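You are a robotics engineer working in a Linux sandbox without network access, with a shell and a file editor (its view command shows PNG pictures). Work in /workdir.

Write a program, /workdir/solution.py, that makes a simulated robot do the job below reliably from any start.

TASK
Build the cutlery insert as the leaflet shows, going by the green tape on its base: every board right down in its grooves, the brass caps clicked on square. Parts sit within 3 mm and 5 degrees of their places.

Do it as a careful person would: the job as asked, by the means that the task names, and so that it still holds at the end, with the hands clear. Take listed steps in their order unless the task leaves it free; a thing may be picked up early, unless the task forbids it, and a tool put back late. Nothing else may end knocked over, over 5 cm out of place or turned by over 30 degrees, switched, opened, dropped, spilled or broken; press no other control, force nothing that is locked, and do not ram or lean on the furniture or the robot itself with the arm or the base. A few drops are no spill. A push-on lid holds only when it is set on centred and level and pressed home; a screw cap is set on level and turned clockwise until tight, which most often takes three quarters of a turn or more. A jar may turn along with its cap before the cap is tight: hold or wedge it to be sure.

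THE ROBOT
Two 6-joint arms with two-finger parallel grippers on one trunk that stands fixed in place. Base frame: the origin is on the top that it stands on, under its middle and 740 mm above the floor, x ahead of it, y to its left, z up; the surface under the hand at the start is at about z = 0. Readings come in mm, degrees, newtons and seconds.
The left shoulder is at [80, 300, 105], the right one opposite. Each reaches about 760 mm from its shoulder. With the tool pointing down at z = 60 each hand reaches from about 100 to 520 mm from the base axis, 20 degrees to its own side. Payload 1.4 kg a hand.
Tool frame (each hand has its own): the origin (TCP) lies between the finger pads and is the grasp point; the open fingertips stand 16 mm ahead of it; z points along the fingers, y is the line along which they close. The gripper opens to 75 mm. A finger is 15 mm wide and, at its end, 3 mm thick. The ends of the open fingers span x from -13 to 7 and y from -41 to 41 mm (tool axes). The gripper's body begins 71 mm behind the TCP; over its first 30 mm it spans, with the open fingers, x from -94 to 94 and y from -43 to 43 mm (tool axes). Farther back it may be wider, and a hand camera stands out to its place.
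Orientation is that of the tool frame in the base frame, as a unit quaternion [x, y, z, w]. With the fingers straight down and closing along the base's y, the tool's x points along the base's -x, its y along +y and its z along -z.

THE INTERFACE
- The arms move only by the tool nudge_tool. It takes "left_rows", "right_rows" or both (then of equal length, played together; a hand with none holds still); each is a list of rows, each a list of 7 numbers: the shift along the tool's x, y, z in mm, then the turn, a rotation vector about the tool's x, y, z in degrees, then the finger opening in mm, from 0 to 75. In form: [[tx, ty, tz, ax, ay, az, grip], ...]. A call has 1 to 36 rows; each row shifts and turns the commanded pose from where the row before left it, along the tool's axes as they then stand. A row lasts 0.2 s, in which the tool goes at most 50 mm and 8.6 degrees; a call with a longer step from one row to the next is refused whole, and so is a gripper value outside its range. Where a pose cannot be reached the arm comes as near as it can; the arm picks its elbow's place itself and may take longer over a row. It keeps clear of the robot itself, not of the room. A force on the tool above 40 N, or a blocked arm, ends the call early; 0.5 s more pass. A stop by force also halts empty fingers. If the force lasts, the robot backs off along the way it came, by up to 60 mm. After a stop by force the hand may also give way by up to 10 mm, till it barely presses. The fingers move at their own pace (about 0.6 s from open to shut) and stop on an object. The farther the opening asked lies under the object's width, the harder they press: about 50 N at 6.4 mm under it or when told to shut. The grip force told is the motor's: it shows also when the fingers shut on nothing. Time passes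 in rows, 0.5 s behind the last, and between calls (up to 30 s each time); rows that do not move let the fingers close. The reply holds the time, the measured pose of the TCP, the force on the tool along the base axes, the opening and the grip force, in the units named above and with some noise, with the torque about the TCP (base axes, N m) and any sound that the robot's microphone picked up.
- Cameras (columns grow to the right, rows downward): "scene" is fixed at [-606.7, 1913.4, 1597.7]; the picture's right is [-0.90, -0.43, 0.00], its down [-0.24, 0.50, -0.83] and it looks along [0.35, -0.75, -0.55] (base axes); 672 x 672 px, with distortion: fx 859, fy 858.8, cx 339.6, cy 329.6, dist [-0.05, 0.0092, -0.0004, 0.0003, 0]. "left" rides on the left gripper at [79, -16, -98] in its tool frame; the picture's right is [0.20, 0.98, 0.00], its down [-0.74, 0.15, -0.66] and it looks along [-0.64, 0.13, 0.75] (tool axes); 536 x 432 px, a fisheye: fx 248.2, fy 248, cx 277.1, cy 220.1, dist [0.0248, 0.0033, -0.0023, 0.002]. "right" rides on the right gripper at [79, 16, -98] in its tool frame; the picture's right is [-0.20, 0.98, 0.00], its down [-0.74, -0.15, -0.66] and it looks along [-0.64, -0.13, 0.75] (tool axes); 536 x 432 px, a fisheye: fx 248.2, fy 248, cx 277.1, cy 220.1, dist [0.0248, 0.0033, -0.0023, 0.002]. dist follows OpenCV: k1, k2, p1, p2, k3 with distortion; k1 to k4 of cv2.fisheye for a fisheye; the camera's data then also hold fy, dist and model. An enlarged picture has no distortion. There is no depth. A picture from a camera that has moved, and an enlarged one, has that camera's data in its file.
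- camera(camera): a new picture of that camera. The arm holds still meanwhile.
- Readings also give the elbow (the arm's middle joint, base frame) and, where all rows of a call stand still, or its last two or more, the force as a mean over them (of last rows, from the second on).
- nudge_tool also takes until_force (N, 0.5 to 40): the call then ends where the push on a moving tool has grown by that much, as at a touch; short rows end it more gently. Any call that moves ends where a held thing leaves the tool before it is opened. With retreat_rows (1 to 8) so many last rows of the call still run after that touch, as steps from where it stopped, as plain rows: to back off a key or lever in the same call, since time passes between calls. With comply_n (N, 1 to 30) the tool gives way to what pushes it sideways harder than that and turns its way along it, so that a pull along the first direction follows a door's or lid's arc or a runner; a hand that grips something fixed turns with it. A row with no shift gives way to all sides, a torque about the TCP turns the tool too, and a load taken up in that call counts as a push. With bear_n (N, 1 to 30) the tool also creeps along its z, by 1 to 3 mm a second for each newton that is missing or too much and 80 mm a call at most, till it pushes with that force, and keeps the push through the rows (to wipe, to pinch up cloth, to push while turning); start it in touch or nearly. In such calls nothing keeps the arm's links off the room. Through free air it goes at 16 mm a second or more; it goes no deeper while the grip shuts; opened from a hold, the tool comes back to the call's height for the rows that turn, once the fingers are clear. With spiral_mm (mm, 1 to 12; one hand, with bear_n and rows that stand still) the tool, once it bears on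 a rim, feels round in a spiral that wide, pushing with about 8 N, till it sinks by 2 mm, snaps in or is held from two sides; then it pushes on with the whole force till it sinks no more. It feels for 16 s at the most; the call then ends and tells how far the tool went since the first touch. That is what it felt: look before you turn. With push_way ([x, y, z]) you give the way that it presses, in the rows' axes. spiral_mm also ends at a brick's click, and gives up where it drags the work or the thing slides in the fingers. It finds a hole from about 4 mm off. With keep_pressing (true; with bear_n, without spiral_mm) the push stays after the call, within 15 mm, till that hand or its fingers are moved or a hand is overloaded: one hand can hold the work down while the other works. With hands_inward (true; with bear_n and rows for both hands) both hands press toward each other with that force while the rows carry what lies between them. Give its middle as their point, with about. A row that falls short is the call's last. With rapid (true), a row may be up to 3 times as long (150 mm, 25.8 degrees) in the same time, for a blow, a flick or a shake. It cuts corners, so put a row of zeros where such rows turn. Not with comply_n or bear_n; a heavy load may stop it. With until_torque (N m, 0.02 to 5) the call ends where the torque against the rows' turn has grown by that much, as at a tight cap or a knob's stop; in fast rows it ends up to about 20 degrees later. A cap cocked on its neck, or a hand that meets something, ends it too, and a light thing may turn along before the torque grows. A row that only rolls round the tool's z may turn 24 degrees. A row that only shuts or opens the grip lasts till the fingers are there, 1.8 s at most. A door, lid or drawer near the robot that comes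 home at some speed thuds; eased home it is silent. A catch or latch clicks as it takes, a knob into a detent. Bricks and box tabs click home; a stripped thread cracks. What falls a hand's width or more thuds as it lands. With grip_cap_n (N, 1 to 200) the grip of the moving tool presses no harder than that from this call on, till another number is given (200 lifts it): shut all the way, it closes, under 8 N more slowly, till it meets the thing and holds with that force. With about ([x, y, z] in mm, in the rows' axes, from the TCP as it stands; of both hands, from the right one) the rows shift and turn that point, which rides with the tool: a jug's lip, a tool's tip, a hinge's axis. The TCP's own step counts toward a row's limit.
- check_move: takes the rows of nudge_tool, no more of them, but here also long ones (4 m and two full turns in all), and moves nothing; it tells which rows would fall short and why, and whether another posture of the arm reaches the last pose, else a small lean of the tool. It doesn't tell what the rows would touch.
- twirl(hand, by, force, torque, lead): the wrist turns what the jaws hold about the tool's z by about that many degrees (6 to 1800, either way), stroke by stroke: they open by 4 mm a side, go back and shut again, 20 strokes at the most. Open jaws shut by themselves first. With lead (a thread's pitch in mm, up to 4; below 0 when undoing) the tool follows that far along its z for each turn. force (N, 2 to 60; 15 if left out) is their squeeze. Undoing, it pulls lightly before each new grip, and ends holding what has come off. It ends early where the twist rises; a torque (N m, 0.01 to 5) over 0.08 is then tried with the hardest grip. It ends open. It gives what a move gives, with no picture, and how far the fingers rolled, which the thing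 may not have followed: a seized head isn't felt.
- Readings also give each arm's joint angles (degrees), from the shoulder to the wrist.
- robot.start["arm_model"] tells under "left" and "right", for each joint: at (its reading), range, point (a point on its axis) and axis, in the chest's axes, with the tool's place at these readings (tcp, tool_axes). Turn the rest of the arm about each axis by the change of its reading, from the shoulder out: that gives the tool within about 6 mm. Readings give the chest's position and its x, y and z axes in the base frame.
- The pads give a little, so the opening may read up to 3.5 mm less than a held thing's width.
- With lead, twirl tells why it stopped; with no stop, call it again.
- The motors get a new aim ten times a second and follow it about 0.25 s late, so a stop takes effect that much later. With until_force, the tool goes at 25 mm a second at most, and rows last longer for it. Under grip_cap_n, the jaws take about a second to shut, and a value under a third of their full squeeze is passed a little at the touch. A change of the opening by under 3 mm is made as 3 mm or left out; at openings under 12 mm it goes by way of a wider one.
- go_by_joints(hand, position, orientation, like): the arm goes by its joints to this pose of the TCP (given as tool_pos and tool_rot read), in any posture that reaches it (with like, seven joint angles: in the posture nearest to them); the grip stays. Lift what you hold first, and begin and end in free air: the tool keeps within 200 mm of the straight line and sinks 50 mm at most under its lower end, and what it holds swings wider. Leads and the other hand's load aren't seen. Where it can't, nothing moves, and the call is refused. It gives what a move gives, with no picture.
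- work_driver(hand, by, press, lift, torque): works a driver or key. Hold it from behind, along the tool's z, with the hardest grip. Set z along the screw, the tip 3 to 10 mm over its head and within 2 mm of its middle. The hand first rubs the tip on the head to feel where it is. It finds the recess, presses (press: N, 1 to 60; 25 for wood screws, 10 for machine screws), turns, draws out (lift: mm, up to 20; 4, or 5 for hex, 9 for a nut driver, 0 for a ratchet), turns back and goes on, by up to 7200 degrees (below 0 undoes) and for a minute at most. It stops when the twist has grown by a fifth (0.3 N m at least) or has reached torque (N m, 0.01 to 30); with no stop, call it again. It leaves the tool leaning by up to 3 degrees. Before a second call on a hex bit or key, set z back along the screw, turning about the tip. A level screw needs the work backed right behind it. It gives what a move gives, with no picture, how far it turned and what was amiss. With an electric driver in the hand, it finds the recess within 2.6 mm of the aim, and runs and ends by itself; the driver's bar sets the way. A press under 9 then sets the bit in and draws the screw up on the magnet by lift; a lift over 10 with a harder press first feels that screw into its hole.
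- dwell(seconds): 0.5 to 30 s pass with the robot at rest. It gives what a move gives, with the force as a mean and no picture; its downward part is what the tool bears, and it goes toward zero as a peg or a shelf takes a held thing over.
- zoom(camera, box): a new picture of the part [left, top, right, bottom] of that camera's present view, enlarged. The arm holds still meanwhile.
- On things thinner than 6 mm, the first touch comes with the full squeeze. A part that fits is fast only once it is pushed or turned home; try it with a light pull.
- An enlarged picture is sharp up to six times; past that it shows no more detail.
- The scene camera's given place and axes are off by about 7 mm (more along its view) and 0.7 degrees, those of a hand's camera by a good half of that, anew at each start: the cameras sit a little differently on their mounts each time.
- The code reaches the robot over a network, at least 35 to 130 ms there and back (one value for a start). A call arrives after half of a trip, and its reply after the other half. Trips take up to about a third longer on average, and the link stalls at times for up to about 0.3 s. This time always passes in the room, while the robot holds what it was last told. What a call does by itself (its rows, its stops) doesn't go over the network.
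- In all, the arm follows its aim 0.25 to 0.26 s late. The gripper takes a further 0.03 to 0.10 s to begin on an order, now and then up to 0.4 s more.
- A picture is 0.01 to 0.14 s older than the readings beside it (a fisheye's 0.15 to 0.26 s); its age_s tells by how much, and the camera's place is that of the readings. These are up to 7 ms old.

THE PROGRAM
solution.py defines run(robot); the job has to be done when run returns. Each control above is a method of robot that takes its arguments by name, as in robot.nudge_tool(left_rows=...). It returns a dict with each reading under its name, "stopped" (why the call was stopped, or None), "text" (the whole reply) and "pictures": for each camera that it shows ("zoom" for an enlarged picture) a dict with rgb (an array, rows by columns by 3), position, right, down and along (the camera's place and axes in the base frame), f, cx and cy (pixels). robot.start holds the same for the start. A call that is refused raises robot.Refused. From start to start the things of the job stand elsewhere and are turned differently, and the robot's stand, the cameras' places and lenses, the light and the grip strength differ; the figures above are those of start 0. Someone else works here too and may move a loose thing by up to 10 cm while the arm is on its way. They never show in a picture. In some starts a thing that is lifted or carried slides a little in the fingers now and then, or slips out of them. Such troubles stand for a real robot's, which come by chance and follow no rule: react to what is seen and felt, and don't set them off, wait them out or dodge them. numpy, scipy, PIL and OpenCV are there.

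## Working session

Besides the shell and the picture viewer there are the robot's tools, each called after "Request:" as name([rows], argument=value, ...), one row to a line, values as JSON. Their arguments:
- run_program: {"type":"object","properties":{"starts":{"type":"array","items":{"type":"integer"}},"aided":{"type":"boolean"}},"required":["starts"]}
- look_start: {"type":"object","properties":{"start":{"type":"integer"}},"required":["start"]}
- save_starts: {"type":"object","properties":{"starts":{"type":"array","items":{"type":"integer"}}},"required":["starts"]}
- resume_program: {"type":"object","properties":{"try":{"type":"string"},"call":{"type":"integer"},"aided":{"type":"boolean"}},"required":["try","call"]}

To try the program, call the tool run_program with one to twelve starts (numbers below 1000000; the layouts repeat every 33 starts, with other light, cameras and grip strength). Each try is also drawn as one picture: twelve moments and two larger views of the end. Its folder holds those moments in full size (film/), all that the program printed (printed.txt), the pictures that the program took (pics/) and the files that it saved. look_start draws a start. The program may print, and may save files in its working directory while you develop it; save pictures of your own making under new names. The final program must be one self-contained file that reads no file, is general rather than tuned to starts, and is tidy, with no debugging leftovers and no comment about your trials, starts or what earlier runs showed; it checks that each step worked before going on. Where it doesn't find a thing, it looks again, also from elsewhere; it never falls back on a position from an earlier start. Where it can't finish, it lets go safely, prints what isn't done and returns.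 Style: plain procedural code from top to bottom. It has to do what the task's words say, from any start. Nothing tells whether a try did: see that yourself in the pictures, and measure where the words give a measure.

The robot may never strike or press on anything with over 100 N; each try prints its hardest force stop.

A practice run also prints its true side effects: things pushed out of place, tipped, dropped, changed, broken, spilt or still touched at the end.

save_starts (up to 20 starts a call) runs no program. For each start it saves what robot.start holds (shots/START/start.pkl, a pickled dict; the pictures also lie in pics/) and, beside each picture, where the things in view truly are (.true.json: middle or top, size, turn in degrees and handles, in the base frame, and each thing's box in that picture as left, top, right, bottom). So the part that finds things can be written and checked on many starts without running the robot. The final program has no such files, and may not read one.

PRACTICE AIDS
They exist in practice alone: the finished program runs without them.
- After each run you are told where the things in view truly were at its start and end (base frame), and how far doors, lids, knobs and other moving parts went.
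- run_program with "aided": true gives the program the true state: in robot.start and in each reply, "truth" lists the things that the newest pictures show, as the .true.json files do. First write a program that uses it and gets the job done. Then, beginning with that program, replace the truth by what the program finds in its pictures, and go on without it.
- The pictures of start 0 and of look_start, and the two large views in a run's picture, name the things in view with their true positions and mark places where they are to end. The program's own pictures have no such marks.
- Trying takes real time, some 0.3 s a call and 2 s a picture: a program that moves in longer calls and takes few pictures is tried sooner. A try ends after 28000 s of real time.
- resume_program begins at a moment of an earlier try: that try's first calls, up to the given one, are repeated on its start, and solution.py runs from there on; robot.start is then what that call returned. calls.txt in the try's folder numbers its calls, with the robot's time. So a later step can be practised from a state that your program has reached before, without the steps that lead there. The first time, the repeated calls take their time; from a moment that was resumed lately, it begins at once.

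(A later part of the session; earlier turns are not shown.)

```bash
cd /workdir && cat src/55_find.py src/56_fallen.py
```

```text
# ---------------------------------------------------------------- finding things

CELL = 2.0
GRID = np.stack(np.meshgrid(np.arange(-150, 850, CELL), np.arange(-1000, 1000, CELL)), axis=-1)
TAPE_PLACE = (-85, 141, FLOOR)
HUES = {OAK: (0.15, 0.48), WALNUT: (0.48, 1.0), BEECH: (-9, 0.5), BRASS: (-9, 0.3)}
FELT_PROBES = np.array([(x * (122 + out), y * (182 + out), FLOOR, -np.sign(out)) for out in (-20, -7, 7, 20)
                        for x, y in itertools.product(np.linspace(-1, 1, 9), repeat=2) if max(abs(x), abs(y)) == 1])


def tints(view):
    """Log brightness, redness and blueness of a picture. The grey gripper tells the camera's colour cast."""
    logs = np.log(cv2.GaussianBlur(view.rgb.astype(np.float32), (0, 0), 1) + 5)
    if view.hand not in W.tint:
        grey = logs[ndimage.binary_erosion(view.gripper, iterations=8)]
        W.tint[view.hand] = np.median(grey - grey[:, 1:2], axis=0)
    red, green, blue = np.moveaxis(logs - W.tint[view.hand], 2, 0)
    return green, red - green, blue - green


def materials(view):
    """Masks of a picture: the bench's mat, and wood or brass."""
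    light, red, blue = tints(view)
    mat = (np.abs(red + 0.15) < 0.09) & (np.abs(blue + 0.09) < 0.09) & (light > 3.4)
    warm = ((red > 0.02) & (red - blue > 0.15) | (red > -0.1) & (blue < -0.3)) & (light > 3.1) | (light > 5.45)
    return mat & ~warm, warm, light


def felt_match(view, poses):
    """How well the outline of the felt lies on the picture, for each of these poses of the base."""
    _, red, blue = tints(view)
    felt = (blue > 0.02) & (np.abs(red + 0.06) < 0.1)
    pixels = project(view, np.array([apply(T, FELT_PROBES[:, :3]) for T in poses]))
    cells = np.clip(pixels, 0, len(felt) - 1).astype(int)
    return (np.where(felt[cells[..., 1], cells[..., 0]], 1, -1) * FELT_PROBES[:, 3] * in_view(view, pixels)).mean(1)


def base_by_tape(view):
    """The best match and pose of a base whose tape is a green patch of this picture."""
    _, red, blue = tints(view)
    labels, _ = ndimage.label((red < -0.45) & (blue < -0.3) & view.free)
    sizes = np.bincount(labels.ravel())[1:]
    poses = []
    for patch in np.argsort(-sizes)[:4]:
        ray = rays(view, np.argwhere(labels == patch + 1).mean(0)[None, ::-1])[0]
        if sizes[patch] > 25 and ray[2] < -0.2:
            tape = view.pose[:3, 3] + ray * (FLOOR - view.pose[2, 3]) / ray[2]
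            poses += [upright(*tape, yaw) @ inv(shift(*TAPE_PLACE)) for yaw in range(0, 360, 3)]
    matches = felt_match(view, poses) if poses else [0]
    return max(matches), poses[np.argmax(matches)] if poses else None


def from_above(view, layer, z):
    """A layer of a picture laid out on the grid at height z, NaN where it is not seen."""
    lens = np.array([[view.f, 0, view.centre[0]], [0, view.f, view.centre[1]], [0, 0, 1]])
    H = lens @ (inv(view.pose) @ shift(*GRID[0, 0], z))[:3, [0, 1, 3]] * [CELL, CELL, 1]
    laid = cv2.warpPerspective(np.where(view.free, layer, np.nan).astype(np.float32), H, GRID.shape[1::-1],
                               flags=cv2.WARP_INVERSE_MAP | cv2.INTER_NEAREST, borderValue=np.nan)
    depth = H[2, 0] * np.arange(GRID.shape[1]) + H[2, 1] * np.arange(GRID.shape[0])[:, None] + H[2, 2]
    laid[(depth < 40) | (depth > 650)] = np.nan
    return laid


def sight(camera, points):
    """From 0 to 1 for each point: how well a camera at this pose sees it in its wide window, clear of the fingers."""
    local = apply(inv(camera), points)
    x, y = (local[:, :2] / np.maximum(local[:, 2:], 1)).T
    return ((np.abs(x) < 0.95) & (y > -1.15) & (y < -0.1)) * np.minimum(1, (300 / norm(local, axis=1)) ** 2)


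def find_base(views):
    """Finds the base by its tape, and calibrates with all the pictures that show it."""
    match, T = max((base_by_tape(view) for view in views), key=lambda each: each[0])
    if match < 0.4:
        return False
    W.state[:3] = *T[:2, 3], heading(T)
    outline = apply(T, FELT_PROBES[:, :3])
    for view in sorted(views, key=lambda view: -sight(view.pose, outline).mean()):
        if sight(view.pose, outline).mean() > 0.1 and see_base(refresh([view])) is not None:
            W.base_known = True
    return W.base_known


def carve(views):
    """Maps of the bench: where it lies bare, and where the nearest pictures agree on wood or brass, high and low."""
    bare, tall = np.full((2, *GRID.shape[:2]), np.nan, np.float32)
    low = np.zeros(bare.shape)
    layers = []
    for view in views:
        mat, warm, light = materials(view)
        warm = ndimage.maximum_filter(warm, 5)
        veil = np.zeros(warm.shape)
        for _, T in W.leaflet:
            cv2.fillConvexPoly(veil, outline_in(view, apply(T, CUBE * (70, 235, 175) + (50, 0, 154))), np.nan)
        veil[ndimage.maximum_filter(mat, 5) | warm & (light < 4.6)] = 0
        distance = np.hypot(norm(GRID - view.pose[:2, 3], axis=2), view.pose[2, 3]).astype(np.float32)
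        layers.append((ndimage.minimum_filter(mat, 7), warm + veil, distance + from_above(view, veil, 15)))
    limit = 1.25 * np.fmin.reduce([distance for _, _, distance in layers]) + 20
    for view, (mat, warm, distance) in zip(views, layers):
        near = distance < limit
        np.fmax(bare, from_above(view, mat, 0), out=bare, where=near)
        np.fmin(tall, np.fmin(from_above(view, warm, 44), from_above(view, warm, 30)), out=tall, where=near)
        low += near * np.nan_to_num(from_above(view, warm, 9) - 0.6)
    taken = ~ndimage.minimum_filter(bare > 0, 7)
    return SimpleNamespace(bare=bare > 0, tall=ndimage.binary_dilation(tall > 0) & taken, low=(0.6 + 0.4 * (low > 0)) * taken)


def footprint(kind, T, margin):
    """The grid cells under a thing, or within the margin of it."""
    cells = np.zeros(GRID.shape[:2], np.uint8)
    hull = cv2.convexHull(((apply(T, corners(kind))[:, :2] - GRID[0, 0]) / CELL).round().astype(np.int32))
    cv2.fillConvexPoly(cells, hull, 1)
    return cv2.polylines(cells, [hull], True, 1, max(int(2 * margin / CELL), 1)) > 0


def under(points, layer):
    """The cells of a map that lie under these points."""
    columns, rows = np.clip((points[:, :2] - GRID[0, 0]) / CELL, 0, np.subtract(GRID.shape[1::-1], 1)).astype(int).T
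    return layer[rows, columns]


def blocks(layer, length, width, yaws):
    """For each grid cell: how well a free-standing block of this outline explains the layer, and at which yaw."""
    reach = int((np.hypot(length, width) / 2 + 22) / CELL)
    y, x = np.mgrid[-reach:reach + 1, -reach:reach + 1] * CELL
    best, angle = np.zeros((2, *layer.shape), np.float32)
    left, top, wide, high = cv2.boundingRect(np.uint8(layer > 0))
    part = np.s_[max(top - 8, 0):top + high + 8, max(left - 8, 0):left + wide + 8]
    for yaw in yaws:
        along, across = np.abs(np.tensordot(turn(z=-yaw)[:2, :2], [x, y], 1)) - np.reshape([length, width], (2, 1, 1)) / 2
        inside = (along < -2) & (across < 0)
        beside = (along < 0) & (across > 9) & (across < 17)
        beyond = (along > 9) & (along < 19) & (across < 0)
        kernel = inside / inside.sum() - 0.5 * beside / beside.sum() - 0.5 * beyond / beyond.sum()
        score = cv2.filter2D(np.float32(layer[part]), -1, np.float32(kernel), borderType=cv2.BORDER_CONSTANT)
        angle[part][score > best[part]] = yaw
        best[part] = np.maximum(best[part], score)
    return cv2.GaussianBlur(best, (0, 0), 1), angle


def best_block(score, angle, z):
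    cell = np.unravel_index(score.argmax(), score.shape)
    return upright(*GRID[cell], z, angle[cell])


def best_views(views, kind, T):
    points = part_balls(kind, T)[:, :3]
    return sorted(views, key=lambda view: -sight(view.pose, points).mean())[:3]


def find_bench(views):
    """Finds the bench's top, the leaflet that stands on it and the room that is left."""
    W.leaflet = []
    W.bare = carve(views).bare
    labels, _ = ndimage.label(ndimage.binary_opening(W.bare, iterations=4))
    top = np.argwhere((labels > 0) & (np.bincount(labels.ravel()) > 6000)[labels])[:, ::-1]
    W.bench = cv2.fillConvexPoly(np.zeros(W.bare.shape, np.uint8), cv2.convexHull(top.astype(np.int32)), 1) > 0
    W.bare &= W.bench
    covered = W.bench & ~W.bare & ~footprint("base", base_pose(), 25)
    score, angle = blocks(covered, LEAFLET_WIDTH, LEAFLET_DEPTH, range(0, 180, 4))
    lean, fits = turn(y=LEAFLET_LEAN), []
    for _ in range(4):
        T = best_block(score, angle, 0) @ turn(z=90)
        score[norm(GRID - T[:2, 3], axis=2) < 100] = 0
        T = T @ turn(z=180 * (T[:2, 0] @ T[:2, 3] < 0)) @ shift(-LEAFLET_DEPTH / 2)
        fits.append(fit(best_views(views, "leaflet", T @ lean), [("leaflet", T @ lean)], [("base", base_pose())], T,
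                        doubt_of((15, 10, 1, 0.5, 2, 4)), 1.5))
    found = max(fits, key=lambda found: found.share * found.count)
    LOG("leaflet", found, found.pose[:3, 3], heading(found.pose), [round(f.share, 2) for f in fits])
    W.leaflet = [("leaflet", found.pose @ lean)]
    half = LEAFLET_WIDTH / 2 + 4
    W.fixtures = [solid(found.pose @ lean, (-7, -half, 0, 60, half, 315)),
                  solid(found.pose, (60, -half, 0, LEAFLET_DEPTH + 10, half, 100)),
                  solid(shift(GRID[W.bench][:, 0].max()), (0, -2000, 0, 500, 2000, 1500))]
    return found.share > 0.3


def looks_like(views, kind, T):
    """Whether a part there has the right hue: little of brass's warmth is red, and most of walnut's."""
    points = apply(T, np.outer(np.linspace(-0.35, 0.35, 15), (SIZE[kind][0], 0, 0)) - (0, 0, 3))
    samples = []
    for view in views:
        pixels = project(view, points)
        columns, rows = pixels[in_view(view, pixels)].astype(int).T
        samples += np.array(tints(view))[1:, rows, columns].T.tolist()
    red, blue = np.median(samples, axis=0) if samples else (0, 0)
    low, high = HUES[MATERIAL[kind]]
    LOG("hue", red / max(red - blue, 0.05))
    return low < red / max(red - blue, 0.05) < high


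def has_twin(part, T):
    """Whether another part of this kind is known to be at T."""
    return any(other.kind == part.kind and other is not part and norm((pose_of(other) - T)[:3, 3]) < 15 for other in W.parts)


def forget(part):
    W.parts = [other for other in W.parts if other is not part]


def confirm(part, views):
    """Fits a part that the maps suggest, in each way that it might be turned. From 0 to 1: how sure it is there."""
    T = pose_of(part)
    views = best_views(views, part.kind, T)
    spread = (6, 6, 1, 0.5, 0.5, 8) if part.kind == "cap" else (5 + 3 * (part.kind == "slat"), 5, 2, 0.5, 0.5, 2)
    trials = [[see_part(part, [view], spread, T @ turn(z=yaw)) for view in views] for yaw in UNLIKE[part.kind]]
    fits = max(trials, key=lambda fits: sum(found.quality for found in fits))
    found = max(fits, key=lambda found: found.quality * min(found.count, 80))
    again = [see_part(part, [view], (2, 2, 1, 0.5, 0.5, 1), found.pose).quality for view in views]
    LOG("confirm", part.kind, T[:2, 3], heading(T), found.pose[:3, 3], heading(found.pose), "hue 0", "q", found.quality, np.array(again))
    part.pose = inv(base_pose()) @ upright(*found.pose[:3, 3], heading(found.pose))
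    return np.mean(sorted(again)[-2:]) * (not has_twin(part, found.pose) and looks_like(views, part.kind, found.pose))


def missing(kind):
    return sum(len(slots) for each, slots in STEPS if each == kind) - sum(part.kind == kind for part in W.parts)


def find_parts(views):
    """Adds the missing parts that these pictures show."""
    maps = carve(views)
    room = ndimage.minimum_filter(W.bench, 21) & ~footprint(*W.leaflet[0], 10) & ~footprint("base", base_pose(), 20)
    for kind, T in scenery(W.parts):
        room &= ~footprint(kind, T, 10)
    for kind in (kind for kind in SIZE if missing(kind) > 0):
        length, width, height = SIZE[kind]
        if kind == "cap":
            score, angle = blocks(maps.low * room, length + 8, width + 8, (0, 30, 60))
        else:
            score, angle = blocks(maps.tall & room, length, width, np.arange(0, 180, 600 / length))
        wanted, rated = missing(kind), []
        for _ in range(wanted + 10):
            if sum(rating > 0.6 for rating, _ in rated) == wanted or score.max() < 0.3:
                break
            T = best_block(score, angle, height + 2 * (kind != "cap"))
            LOG("candidate", kind, score.max())
            score[footprint(kind, T, 20)] = 0
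            part = new_part(kind, T)
            if (rating := confirm(part, views)) > 0.4:
                W.parts.append(part)
                rated.append((rating, part))
        for rank, (_, part) in enumerate(sorted(rated, key=lambda each: -each[0])):
            if rank < wanted:
                room &= ~footprint(kind, pose_of(part), 10)
            else:
                forget(part)


# ---------------------------------------------------------------- finding a part that lies anyhow

def clues(view, part=None):
    """A picture as evidence of a part: 1 for wood or brass that nothing else explains, -1 for neither."""
    warm = materials(view)[1]
    pixels = np.argwhere(np.ones(warm[::4, ::4].shape))[:, ::-1] * 4 + 1.5
    depth, colour, _ = cast(view, pixels, surroundings(part))
    ways = rays(view, pixels)
    cleats = footprint("base", base_pose(), 28) & ~footprint("base", base_pose(), 0)
    bench = under(view.pose[:3, 3] - ways * view.pose[2, 3] / np.minimum(ways[:, 2:], -1e-3), W.bench & ~cleats)
    known = np.where(np.isfinite(depth), colour[:, 0] > colour[:, 1] - 0.01, ~bench)
    known = np.kron(ndimage.maximum_filter(known.reshape(warm[::4, ::4].shape), 3), np.ones((4, 4), bool))
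    return cv2.GaussianBlur(np.float32(np.where(warm, 1, -1) * (view.free & ~known)), (0, 0), 1.2)


def silhouette_match(views, evidence, kind, middles, turns):
    """For each pose: the evidence that the part would cover in the pictures, per area of its largest face."""
    size = np.array(SIZE[kind], float)
    score = np.zeros(len(middles))
    for axis in range(3):
        counts = np.where(np.arange(3) == axis, 1, np.clip(size ** 0.6, 2, 14).astype(int))
        grid = np.array(list(itertools.product(*[(np.arange(n) + 0.5) / n - 0.5 for n in counts]))) * size
        points, normals = middles[:, None] + grid @ turns.transpose(0, 2, 1), turns[:, :, axis]
        for view, layer in zip(views, evidence):
            sight_line = view.pose[:3, 3] - middles
            distance = norm(sight_line, axis=1)
            facing = (sight_line * normals).sum(1) / distance
            pixels = project(view, points + (normals * np.sign(facing)[:, None] * size[axis] / 2)[:, None])
            seen = cv2.remap(layer, np.float32(pixels), None, cv2.INTER_LINEAR).mean(1)
            score += seen * np.abs(facing) * size.min() / size[axis] * np.minimum(1, (300 / distance) ** 2)
    return score - 0.1 * np.maximum(np.abs(turns[:, 2]) @ size / 2 - middles[:, 2] - 2, 0)


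def likely_poses(views, kind):
    """The poses at which a part's silhouette best covers what is unexplained in these pictures."""
    evidence = [clues(view) for view in views]
    seeds = np.zeros((0, 3))
    for z in (5, 25, 45, 62):
        votes = sum(np.nan_to_num(from_above(view, np.minimum(layer, 3 * layer), z)) for view, layer in zip(views, evidence))
        seeds = np.vstack([seeds, np.insert(GRID[votes > 1.2], 2, z, axis=1)])
    if not len(seeds):
        return []
    count, size = 9000, np.array(SIZE[kind])
    tilts = W.chance.normal(0, (40, 1500 / max(size[0], 60)), (count, 2)) * W.chance.integers(0, 2, (count, 2))
    tilts[:, 0] += 90 * W.chance.integers(0, 2, count)
    turns = Rotation.from_euler("xyz", np.c_[tilts, W.chance.uniform(0, 180, count)], degrees=True).as_matrix()
    middles = W.chance.choice(seeds, count)
    middles[:, 2] = np.maximum(middles[:, 2], np.abs(turns[:, 2]) @ size / 2)
    best = np.argsort(-silhouette_match(views, evidence, kind, middles, turns))[:40]
    for scale in 0.87 ** np.arange(24):
        steps = W.chance.normal(0, scale, (len(best) * 30, 6)) * (W.chance.random((len(best) * 30, 6)) < 0.5)
        steps[::30] = 0
        turns, middles = turns[best].repeat(30, 0), middles[best].repeat(30, 0)
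        middles += np.einsum("nij,nj->ni", turns, steps[:, :3] * (4 + size / 10))
        turns = turns @ Rotation.from_rotvec(steps[:, 3:] * (0.4, 12 / size[0], 12 / size[0])).as_matrix()
        score = silhouette_match(views, evidence, kind, middles, turns)
        best = score.reshape(-1, 30).argmax(1) + 30 * np.arange(len(best))
    poses = []
    for k in best[np.argsort(-score[best])]:
        T = shift(*middles[k]) @ turn(*Rotation.from_matrix(turns[k]).as_rotvec(degrees=True)) @ shift(z=size[2] / 2)
        if score[k] > 0.25 and all(norm(middles[k] - other[0]) + 40 * (1 - abs(turns[k, :, 1] @ other[1][:3, 1])) > 6 for other in poses):
            LOG("silhouette", kind, score[k], middles[k], turns[k, 2])
            poses.append((middles[k], T))
    return [T for _, T in poses[:5]]


def outlined(part, views, T):
    """The pose near T at which a resting cap covers the most brass in the pictures from one place."""
    middle, evidence = apply(T, (0, 0, -SIZE["cap"][2] / 2)), [clues(view, part) for view in views]
    line_of_sight = middle - views[0].pose[:3, 3]
    moves = np.array([(12, 0, 0, 0), (0, 12, 0, 0), (*6 * line_of_sight / line_of_sight[2], 0), (0, 0, 0, 25)])
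    best = np.zeros(4)
    for scale in 0.75 ** np.arange(11):
        trials = np.vstack([best, best + W.chance.normal(0, scale, (400, 4)) @ moves])
        turns = Rotation.from_euler("z", trials[:, 3:], degrees=True).as_matrix() @ T[:3, :3]
        score = silhouette_match(views, evidence, "cap", middle + trials[:, :3], turns)
        score *= (norm(line_of_sight) / norm(line_of_sight + trials[:, :3], axis=1)) ** 2
        best = trials[np.argmax(score - np.square(trials / (80, 80, 35, 500)).sum(1))]
    return upright(*middle + best[:3], best[3]) @ shift(*-middle) @ T


def flips(kind):
    """The ways in which a part can fill the same outline."""
    return [overturned(kind, turn(x=x) @ turn(z=z)) for x in (0, 180) for z in (0, 180)[:1 + ("wall" in kind)]]


def find_fallen(views, kind):
    """Adds a missing part of this kind, however it lies, if these pictures show it."""
    part, fits = new_part(kind, np.eye(4)), []
    for T in likely_poses(views, kind):
        spread = (4, 3, 3, 6, *[min(600 / SIZE[kind][0], 8)] * 2)
        fits += [see_part(part, best_views(views, kind, T), spread, T @ flip) for flip in flips(kind)]
    found = max(fits, key=lambda found: found.quality * found.count ** 0.2, default=None)
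    if found and found.quality > 0.3 and looks_like(views, kind, found.pose):
        part.pose = at_rest(kind, inv(base_pose()) @ found.pose)
        W.parts.append(part)
        return part


def at_rest(kind, T):
    """A measured pose, in the base's frame, laid flat on the bench or the felt where it nearly is so."""
    middle, axis = apply(T, (0, 0, -SIZE[kind][2] / 2)), np.argmax(np.abs(T[2, :3]))
    floor = FLOOR * (np.abs(middle[:2]) < (POST_X, POST_Y)).all()
    heights = np.sort(apply(T, corners(kind))[:, 2])[:4] - floor
    if np.abs(heights).max() > 6 or (axis == 2 and kind != "cap"):
        return T
    level = turn(*np.degrees(np.cross(T[:3, axis], (0, 0, np.sign(T[2, axis])))))
    return shift(*middle[:2], floor + SIZE[kind][axis] / 2) @ level @ shift(*-middle) @ T


def foot_shows(part, view, T):
    """From -1 to 1: how well those edges show that tell a board's top from its foot."""
    edges = visible_edges(view, [(part.kind, T)], surroundings(part))
    x, _, z = np.abs(apply(inv(T @ shift(z=-SIZE[part.kind][2] / 2)), edges.points)).T
    weights = edges.weights * (x > SIZE[part.kind][0] / 2 - 7) * (z > SIZE[part.kind][2] / 2 - 7)
    return weights @ (2 * edge_evidence(view, edges, edges.pixels[None], 1.5)[0] - 1) / (weights.sum() + 2) if weights.any() else 0


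def hole_shows(view, T):
    """From -1 to 1: whether a cap in this pose shows a hole in its underside, or none in its top."""
    eye = apply(inv(T), view.pose[:3, 3])
    facing = (eye[2] + 6) / norm(eye)
    x, y = np.mgrid[-8:8.1:0.5, -8:8.1:0.5]
    pixels = project(view, apply(T, np.dstack([x, y, np.full(x.shape, -12.0 * (facing < 0))])))
    face = np.log(cv2.remap(cv2.GaussianBlur(view.rgb, (0, 0), 1.2), np.float32(pixels), None, cv2.INTER_LINEAR) + 20.0)
    rough = np.percentile(norm(face - cv2.GaussianBlur(face, (0, 0), 3), axis=2)[np.hypot(x, y) < 7], 80)
    LOG("hole", facing, rough)
    return np.clip(np.log(rough / 0.08 + 0.01), -1, 1) * np.clip(-2 * facing, -1, 1) * in_view(view, pixels).all() * (abs(facing) > 0.2)


def inspect(part):
    """Looks at both halves of a fallen part from several places, to tell which way round it lies."""
    kind, T = part.kind, pose_of(part)
    poses = [T]
    if kind == "cap":
        x, y, z = apply(T, (0, 0, -6))
        floor = max(z - np.abs(T[2, :3]) @ SIZE[kind] / 2 - 3, 0)
        poses += [upright(x, y, floor + 12, 0)] + [upright(x, y, floor + 14, yaw) @ turn(x=90) @ shift(z=6) for yaw in (0, 90)]
    looks = []
    for hand in visit(viewpoints(part_balls(kind, T)[:, :3], 4)):
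        halves = [np.where(corners(kind) * (side, 0, 0) > 0, 0, corners(kind)) for side in (1, -1)]
        views = [shoot(hand, window_on(hand, apply(T, points), 18)) for points in ([corners(kind)] if kind == "cap" else halves)]
        DUMP(views, "inspect%d.pkl" % W.reading["t"])
        looks.append(views)
    return judge(part, poses, looks)


def judge(part, poses, looks):
    """Gives a part the pose, among these and their flips, that the pictures bear out best, and tells how well they do."""
    options = []
    for T in poses:
        starts = [outlined(part, views, T) if part.kind == "cap" else T for views in looks]
        for flip in flips(part.kind):
            fits = [see_part(part, views, (2, 2, 2, 2, 2, 2) if part.kind == "cap" else (2, 2, 2, 2, 1, 1), start @ flip)
                    for views, start in zip(looks, starts)]
            signs = [hole_shows(view, found.pose) if part.kind == "cap" else foot_shows(part, view, found.pose)
                     for views, found in zip(looks, fits) for view in views]
            quality = np.mean(sorted(found.quality for found in fits)[-3:] or 0)
            options.append((quality * (1 + 0.5 * np.mean(signs or 0)), quality, max(fits, key=lambda found: found.quality, default=None)))
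            LOG("inspect", options[-1][:2], np.array([found.quality for found in fits]), np.array(signs))
    _, quality, found = max(options, key=lambda option: option[0])
    if found:
        part.pose = at_rest(part.kind, inv(base_pose()) @ found.pose)
    return quality
```

```bash
cd /workdir && cat src/58_look.py src/60_handle.py
```

```text
# ---------------------------------------------------------------- looking around

SWEEP = [np.array([swing, 0, 75, 84, 90, roll]) for roll, swings in ((90, range(-90, 80, 32)), (-90, range(54, -110, -32)))
         for swing in swings]
VIEWPOINTS = [np.array([swing, *posture, tilt, roll]) for swing in range(-120, 100, 12) for roll in (-90, -45, 0, 45, 90)
              for posture in ((-25, 105, 84), (0, 75, 84), (0, 95, 84), (15, 75, 84), (25, 55, 80), (30, 60, 62))
              for tilt in (75, 90, 105)]


def visit(places):
    """Takes the hands to these joint angles in turn, and names the hand at each one that could be reached."""
    for hand, q in places:
        use(hand)
        try:
            path = route(hand, tool_at(hand, q))
        except Trouble:
            continue
        move(hand, [command(hand, q) for q in path], 75)
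        yield hand


def viewpoints(points, count, hands=SIDE):
    """Several free places, which differ well, for a look at these points."""
    balls = gripper_balls(75)
    options = []
    for hand in hands:
        solids = obstacles(hand, arms=False)
        for q in VIEWPOINTS:
            T = tool_at(hand, q)
            seen = sight(T @ W.camera[hand], points)
            if seen.mean() > 0.02 and gap(placed(balls, T), solids) > 40 and gap(arm_balls(hand, q)[2:], solids) > 10:
                options.append((hand, q, seen))
    wanted, fresh, chosen = np.ones(len(points)), W.chance.uniform(0.8, 1, len(options)), []
    for _ in range(count if options else 0):
        hand, q, seen = options[np.argmax(fresh * [wanted @ seen for _, _, seen in options])]
        wanted *= 1 - 0.5 * seen
        fresh *= [min(1, norm((q - other) / (40, 25, 25, 25, 40, 120))) if h == hand else 1 for h, other, _ in options]
        chosen.append((hand, q))
    return sorted(chosen, key=lambda each: (each[0], each[1][0]))


def survey(places):
    return [shoot(hand, WIDE) for hand in visit(places)]


def patch(middle, radius):
    """Points on the bench around a place."""
    points = GRID[::15, ::15][W.bench[::15, ::15] & (norm(GRID[::15, ::15] - middle[:2], axis=2) < radius)]
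    return np.c_[points, np.full(len(points), 20)]


def refresh(views):
    for view in views:
        view.pose = true_camera(view.hand, view.joints, view.given)
    return views


def explore():
    """Finds the base, the bench and the parts, and calibrates both hands."""
    for hand in SIDE:
        travel(hand, rest_pose(hand))
        anchor(hand, rest_pose(hand))
    views = survey(itertools.product(SIDE, SWEEP))
    if not find_base(views):
        views = survey(itertools.product(SIDE, np.add(SWEEP, (16, -12, 15, 0, 0, 0))))
        if not find_base(views):
            raise Trouble("the base is not to be seen")
    find_bench(refresh(views))
    for hand in SIDE:
        for _ in range(2):
            for view in survey(viewpoints(apply(base_pose(), FELT_PROBES[:, :3]), 3, [hand])):
                see_base(refresh([view]))
                views.append(view)
        calibrate_fingers(hand)
    use("left")
    overview(base_pose())
    find_bench(refresh(views))
    DUMP(views)
    find_parts(views)


def search(kinds):
    """Looks for missing parts: first where one was last seen, then wherever the bench is not known to be bare."""
    everywhere = patch((0, 0), 2000)
    places = [(everywhere[~under(everywhere, W.bare)], 8), (everywhere, 14), (everywhere, 20)]
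    if W.lost_at is not None:
        places = [(patch(W.lost_at, 170), 5), (patch(W.lost_at, 350), 8)] + places[1:]
    for points, count in places:
        if any(missing(kind) for kind in kinds):
            LOG("search", kinds, W.lost_at, count)
            views = survey(viewpoints(points, count))
            DUMP(views, "search%d.pkl" % W.reading["t"])
            if W.lost_at is None:
                find_parts(views)
            for kind in kinds:
                while missing(kind) and (part := find_fallen(views, kind)):
                    if inspect(part) < 0.25:
                        forget(part)
                        break
                    LOG("fallen", kind, apply(pose_of(part), (0, 0, -SIZE[kind][2] / 2)), pose_of(part)[2, :3], heading(pose_of(part)))
    W.lost_at = None


# ---------------------------------------------------------------- seeing parts from close by

def surroundings(part):
    return [("base", base_pose())] + W.leaflet + scenery(other for other in W.parts if other is not part)


def fit_part(part, views, T, doubt):
    """Fits a part that is near T; a board first across and then along itself."""
    others = surroundings(part)
    found = fit(views, [(part.kind, T)], others, T, doubt, 2.5)
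    along = found.share
    if part.kind != "cap":
        T, along = slide(views, part.kind, found.pose, others, 2 + 3 * np.sqrt(doubt[0, 0]))
        found = fit(views, [(part.kind, T)], others, T, doubt, 0.5)
    found.along, found.quality = along, found.share * (0.3 + 0.7 * along) * min(1, found.count / 15)
    return found


def see_part(part, views, spread, T):
    """Fits a part that rests near T. The spread is that of its shifts and turns, in its own frame."""
    found = fit_part(part, views, T, doubt_of(spread) + carried_doubt(ARM_NOISE, views[0].pose, T))
    LOG("part", part.kind, found, found.along, untwist(inv(T) @ found.pose), views=views, scene=[(part.kind, found.pose)], others=surroundings(part))
    return found


def part_window(hand, part):
    """The window on that stretch of a part which lies between the fingers and the camera."""
    T = pose_of(part)
    low, high = BOUNDS[part.kind].reshape(2, 3)
    ends = np.clip(apply(inv(T) @ tool(hand), [(-25, 0, 20), (105, 0, 0)])[:, 0], low[0], high[0])
    return window_on(hand, apply(T, list(itertools.product(ends, (low[1], high[1]), (0, low[2])))), 14)


def locate(hand, part, spread, variants):
    """Finds a part near its known pose, or one of these variants of it. Gives how far it was off, or None."""
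    T = pose_of(part)
    views = [shoot(hand, WIDE), shoot(hand, part_window(hand, part))]
    DUMP(views, "lookat%d.pkl" % W.reading["t"])
    fits = [see_part(part, views, spread, T @ variant) for variant in variants]
    if part.kind == "cap" and part is not W.held[other_hand(hand)]:
        fits.insert(0, see_part(part, views, (3, 3, 3, 1, 1, 3), outlined(part, views, T)))
    found = fits[np.argmax([found.quality + 0.1 * (found is fits[0]) for found in fits])]
    if found.quality < 0.28 or has_twin(part, found.pose):
        return None
    pose = min((found.pose @ turn(z=yaw) for yaw in ALIKE[part.kind]), key=lambda pose: norm(untwist(inv(T) @ pose)[3:]))
    part.pose = inv(frame_of(part)) @ pose
    return untwist(inv(T) @ pose)


def slips(hand, views, T):
    """The likeliest poses of the held part, if it has slid or turned between the pads from its pose T."""
    part, pads = W.held[hand], tool(hand) @ shift(z=8)
    trials = np.array(list(itertools.product(np.arange(-12, 12.1, 1.2), np.arange(-6, 16, 1.5), np.arange(-21, 21.1, 1.5))))
    x, z, angle = (trials * (1, 1, np.pi / 180)).T[:, :, None]
    score = -0.02 * norm(trials, axis=1)
    for view in views:
        edges = visible_edges(view, [(part.kind, T)], surroundings(part))
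        if len(edges.points) > 3:
            every = len(edges.points) // 90 + 1
            edges = SimpleNamespace(**{name: values[::every] for name, values in vars(edges).items()})
            local = apply(inv(pads), edges.points)
            moved = np.stack([local[:, 0] * np.cos(angle) + local[:, 2] * np.sin(angle) + x, local[:, 1] + 0 * x,
                              local[:, 2] * np.cos(angle) - local[:, 0] * np.sin(angle) + z], axis=-1)
            across = np.abs(edges.steps @ T[:3, 0]) < 0.1
            blur = np.clip(0.5 * view.f / norm((view.pose - T)[:3, 3]), 1.2, 3)
            score += edge_evidence(view, edges, project(view, apply(pads, moved)), blur) @ (edges.weights * (1 + across) * every)
    poses = []
    for _ in range(3):
        x, z, angle = best = trials[score.argmax()]
        poses.append(pads @ shift(x, 0, z) @ turn(y=angle) @ inv(pads) @ T)
        score[norm((trials - best) / (3, 5, 6), axis=1) < 1] = -np.inf
    return poses


def see_held(hand, views):
    """Measures how the part sits in the fingers."""
    check_grip(hand)
    part = W.held[hand]
    T = pose_of(part)
    doubt = carried_doubt((1.5, 0.6, 2.5, 0.5, 2, 0.4), tool(hand), T)
    fits = [fit_part(part, views, T, doubt)]
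    for origin in (T, tool(hand) @ part.as_taken):
        if max(found.quality for found in fits) < 0.62:
            fits += [fit_part(part, views, start, doubt) for start in slips(hand, views, origin)]
    fits[0].quality += 0.12
    found = max(fits, key=lambda found: found.quality)
    LOG("held", part.kind, found, found.along, untwist(inv(T) @ found.pose), [round(f.quality, 2) for f in fits], views=views, scene=[(part.kind, found.pose)], others=surroundings(part))
    if found.quality > 0.4:
        part.pose = inv(tool(hand)) @ found.pose


def look_over(hand, part):
    """Pictures of a part over the base, from this hand and from the scene camera; notes where the base appears."""
    views = [shoot(hand, part_window(hand, part)), shoot(hand, WIDE)]
    base = see_base(views)
    W.seen = W.seen if base is None else base
    views += overview(W.seen)
    DUMP(views, "look%d.pkl" % W.reading["t"])
    return views


# ---------------------------------------------------------------- picking up and putting down

PLAY = 20       # by which the fingers open beyond a part's width
OPEN_GRIPPER = {width: gripper_balls(width + PLAY) for size in SIZE.values() for width in size[1:]}
STIFFNESS = np.array([80, 80, 80, 9, 9, 9])     # of the joints, in N m per radian
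GROOVE_DEPTH, PEG_HEIGHT = 50, 8
HOVERS = 70, 32     # heights above a grip from which the part is looked at


def lose(part, why):
    """Strikes a part from those that are known, so that it is searched for."""
    W.lost_at = pose_of(part)[:3, 3]
    forget(part)
    W.held = {hand: None if held is part else held for hand, held in W.held.items()}
    return why


def width_of(kind, grip):
    """The width of a part between the fingers of this grip, which is the tool's pose in the part's frame."""
    return SIZE[kind][np.argmax(np.abs(grip[:3, 1]))]


def way_out(grip):
    """The axis of a part along which this grip comes and goes."""
    axis = np.argmax(np.abs(grip[:3, 2]) + (0, 0, 0.1))
    return -np.sign(grip[axis, 2]) * np.eye(3)[axis]


def askew(hand, kind):
    """Whether the fingers hold a cap by its corners."""
    return kind == "cap" and 29.5 < W.reading[hand + "_opening"] < 41


def grips_width(hand, kind, grip):
    return abs(W.reading[hand + "_opening"] - width_of(kind, grip) + 0.7) < 3.2 or askew(hand, kind)


def check_grip(hand):
    part = W.held[hand]
    if not grips_width(hand, part.kind, inv(part.pose)):
        raise Trouble(lose(part, "a %s is not in the fingers" % part.kind))


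def pressing_joints(hand, T, force):
    """The joint command at which the hand, held up at T, pushes straight down with this force."""
    q = joints_for(hand, T)
    heights = np.array([tool_at(hand, q + step)[2, 3] for step in np.eye(7, 6)])
    return q - np.degrees(force * (heights[:6] - heights[6]) / np.radians(1000) / STIFFNESS)


def pressing(hand, T, force):
    return command(hand, pressing_joints(hand, T, force))


def rise(hand, by, opening=None):
    move(hand, straight(hand, shift(z=by) @ tool(hand), 10), opening)


def take_hold(hand, part, grip, lean=0):
    """Shuts the fingers on a part that rests somewhere or that the other hand holds."""
    kind, out, reach = part.kind, way_out(grip), leaning(part.kind, grip, lean)
    opening, offered = width_of(kind, grip) + PLAY, W.held[other_hand(hand)] is part
    standing = pose_of(part)[2, 2] > 0.97 and not offered
    travel(hand, pose_of(part) @ shift(*HOVERS[0] * out) @ reach, opening, exact=True)
    if standing:
        change = locate(hand, part, (7, 7, 2, 1, 1, 8 if kind == "cap" else 3), VARIANTS[kind])
    else:
        change = locate(hand, part, (4, 4, 4, 3, 2, 2), [np.eye(4)])
    if change is None and not offered:
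        raise Trouble(lose(part, "a %s is not where it was" % kind))
    if standing and (norm(change[:3]) > 25 or norm(change[3:]) > 12):
        raise Trouble("a %s stands otherwise than was planned for" % kind)
    part.tries += 1
    for _ in range(2):
        settle(hand, pose_of(part) @ shift(*HOVERS[1] * out) @ reach)
        change = locate(hand, part, (2, 2, 1.5, 0.5, 0.5, 1), [np.eye(4)])
        if change is None and not offered:
            raise Trouble("a %s is no longer to be seen below the fingers" % kind)
        if change is None or norm(change[:3]) < 4:
            break
    thin = np.abs(out) @ SIZE[kind] < 20
    T = pose_of(part) @ shift(*-3.5 * out * (thin and out[2] == 0)) @ reach
    for _ in range(3):
        move(hand, straight(hand, T, 5))
        status(hand, "down", T)
        away = untwist(inv(pose_of(part)) @ tool(hand) @ inv(reach))
        if away[:3] @ out < (2.5 if thin else 7):
            break
        T = pose_of(part) @ shift(*-min(away[:3] @ out, 5) * out) @ inv(pose_of(part)) @ T
    if away[:3] @ out > (4 if thin else 9):
        raise Trouble("the fingers did not get down beside a %s" % kind)
    move(hand, [], 0)
    status(hand, "shut", T)
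    if not grips_width(hand, kind, grip):
        move(hand, [], opening)
        raise Trouble("the fingers did not shut on a %s" % kind)
    grip = reach if askew(hand, kind) else grip
    closing = grip[:3, 1]
    away[:3] -= closing * (away[:3] @ closing)
    away[3:] = closing * (away[3:] @ closing)
    part.pose = part.as_taken = inv(twist(away) @ grip)
    part.parked, part.refusals = False, 0
    W.held = {hand: part, other_hand(hand): None}


def pick(hand, part, grip, lean):
    use(hand)
    take_hold(hand, part, grip, lean)
    rise(hand, max(SIZE[part.kind][2], 30) + 25)
    see_held(hand, [shoot(hand, part_window(hand, part))])


def feet(part, place):
    """How far the lower corners of a part are from where they belong, along the axes of that place of the base."""
    points = corners(part.kind)[::2]
    return apply(inv(W.seen @ place) @ pose_of(part), points) - points


def holding_at(hand, place, height=0.0):
    """The pose of the hand that has its part at this height over a place of the base."""
    return W.seen @ place @ shift(z=height) @ inv(W.held[hand].pose)


def measure(hand, place):
    """Looks how far the lower corners of the held part are from where they belong."""
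    see_held(hand, look_over(hand, W.held[hand]))
    LOG("feet", feet(W.held[hand], place)[[0, 3]].ravel(), "pose", untwist(inv(W.seen @ place) @ pose_of(W.held[hand])), "true", TRUE(W.held[hand]))
    return feet(W.held[hand], place)


def line_up(hand, place, height, tolerance):
    """Brings the held part to this height over its place, as the cameras see both."""
    for count in range(5):
        off = np.abs(measure(hand, place) - (0, 0, height)).max(0)
        if max(off[:2]) < tolerance + 0.3 * count and off[2] < 3:
            break
        if leeway(hand, holding_at(hand, place)) < -2:
            raise Trouble("a %s has turned too far in the fingers" % W.held[hand].kind)
        settle(hand, holding_at(hand, place, height))


def feel_in(hand, place, entry, sway):
    """Lowers the held part to the mouth of its grooves, sways it there and lowers it on."""
    kind = W.held[hand].kind
    yaw = np.degrees(2 * sway / max(SIZE[kind][0], 150))
    steps = [(0, 0, 3, 0), (0, 0, 0, 0), (0, 0, -3, 0)]
    steps += [(x * sway, y * sway, -5, a * yaw) for x, y, a in
              ((0, 1, 0), (0, -1, 0), (1, 0, 1), (-1, 0, -1), (-0.7, 0.7, 0.7), (0.7, -0.7, -0.7), (0, 0, 0))]
    steps += [(0, 0, -depth, 0) for depth in range(7, 17 if SIZE[kind][0] < 100 else 14, 3)]
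    move(hand, through(hand, [holding_at(hand, place @ upright(*step), entry) for step in steps]))
    status(hand, "felt", holding_at(hand, place, entry + steps[-1][2]))


def push_home(hand, place):
    """Takes a board down its grooves, level, with more force if it sticks. Tells whether it is right down."""
    heights = feet(W.held[hand], place)[:, 2]
    for height, force in ((22, 0), (0, 4), (0, 10), (0, 18))[W.held[hand].kind == "slat":]:
        level, T = holding_at(hand, place, heights.mean()), holding_at(hand, place, height)
        move(hand, through(hand, [level] + line(level, T, 5)) + [pressing(hand, T, force)] * (force > 0))
        status(hand, "home", T)
        heights = measure(hand, place)[:, 2]
        if heights.max() < 2.5 or heights.max() > height + 14:
            break
    move(hand, [aim_for(hand, tool(hand))])
    return heights.max() < 6


def click(hand, place):
    """Presses a cap ever harder until it is heard to snap on."""
    T = holding_at(hand, place)
    for force in range(8, 48, 4):
        move(hand, [pressing(hand, T, force - 2), pressing(hand, T, force)])
        status(hand, "press %d" % force, T)
        if "snap" in W.heard or norm(W.reading[hand + "_contact_force"]) > 32 or norm((tool(hand) - T)[:3, 3]) > 12:
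            break
    move(hand, [pressing(hand, T, force / 2), aim_for(hand, T)])
    return "snap" in W.heard


def let_go(hand, place):
    """Opens the fingers on a part that stands at this place of the base, and rises clear of it."""
    part = W.held[hand]
    move(hand, [], SIZE[part.kind][1] + PLAY)
    part.pose, W.held[hand] = place, None
    rise(hand, 60)


def insert(hand, place):
    """Puts the held part into the grooves or onto the peg at this place of the base, and checks that it sits."""
    part, W.seen, W.heard = W.held[hand], base_pose(), ""
    entry = PEG_HEIGHT if part.kind == "cap" else GROOVE_DEPTH
    travel(hand, holding_at(hand, place, max(entry, 30) + 22), exact=True)
    drift = np.zeros(2)
    for sway in (2, 2.5, 3.5, 4.5):
        line_up(hand, place, entry + 7, 1)
        feel_in(hand, place @ shift(*-drift), entry, sway)
        off = measure(hand, place)
        if off[:, 2].max() < entry - (3 if part.kind == "cap" else 5.5):
            if (click if part.kind == "cap" else push_home)(hand, place):
                break
        else:
            drift = np.clip(drift + 0.8 * off[:, :2].mean(0), -2.5, 2.5)
        LOG("RETRY", drift)
        rise(hand, entry + 12 - feet(part, place)[:, 2].min())
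    else:
        raise Trouble("a %s does not go into its place" % part.kind)
    let_go(hand, place)
    found = see_part(part, look_over(hand, part), (1, 1, 2, 0.5, 1, 0.5), W.seen @ place)
    off = np.abs(apply(inv(W.seen @ place) @ found.pose, corners(part.kind)) - corners(part.kind)).max(0)
    LOG("check", off, found.quality, "true", TRUE(part))
    if found.quality > 0.45 and off[2] > 5 and part.kind != "cap":
        part.pose = inv(W.seen) @ found.pose
        raise Trouble("a %s is not right down" % part.kind)


def stand(hand, place):
    """Leaves the held part standing at this place, on the felt or the bench."""
    W.seen = base_pose()
    travel(hand, holding_at(hand, place, 70), exact=True)
    line_up(hand, place, 16, 3)
    T = holding_at(hand, place, -1)
    move(hand, straight(hand, T, 4))
    for force in (1.5, 3):
        move(hand, [pressing(hand, shift(z=-1) @ T, force)])
    status(hand, "stand", T)
    move(hand, [aim_for(hand, shift(z=-1) @ tool(hand))])
    let_go(hand, place)


def leave_at(hand, place):
    """Leaves the held part at a resting place; a slat, which cannot stand alone, rests in spare grooves."""
    part = W.held[hand]
    (insert if part.kind == "slat" else stand)(hand, place)
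    part.parked = True
```

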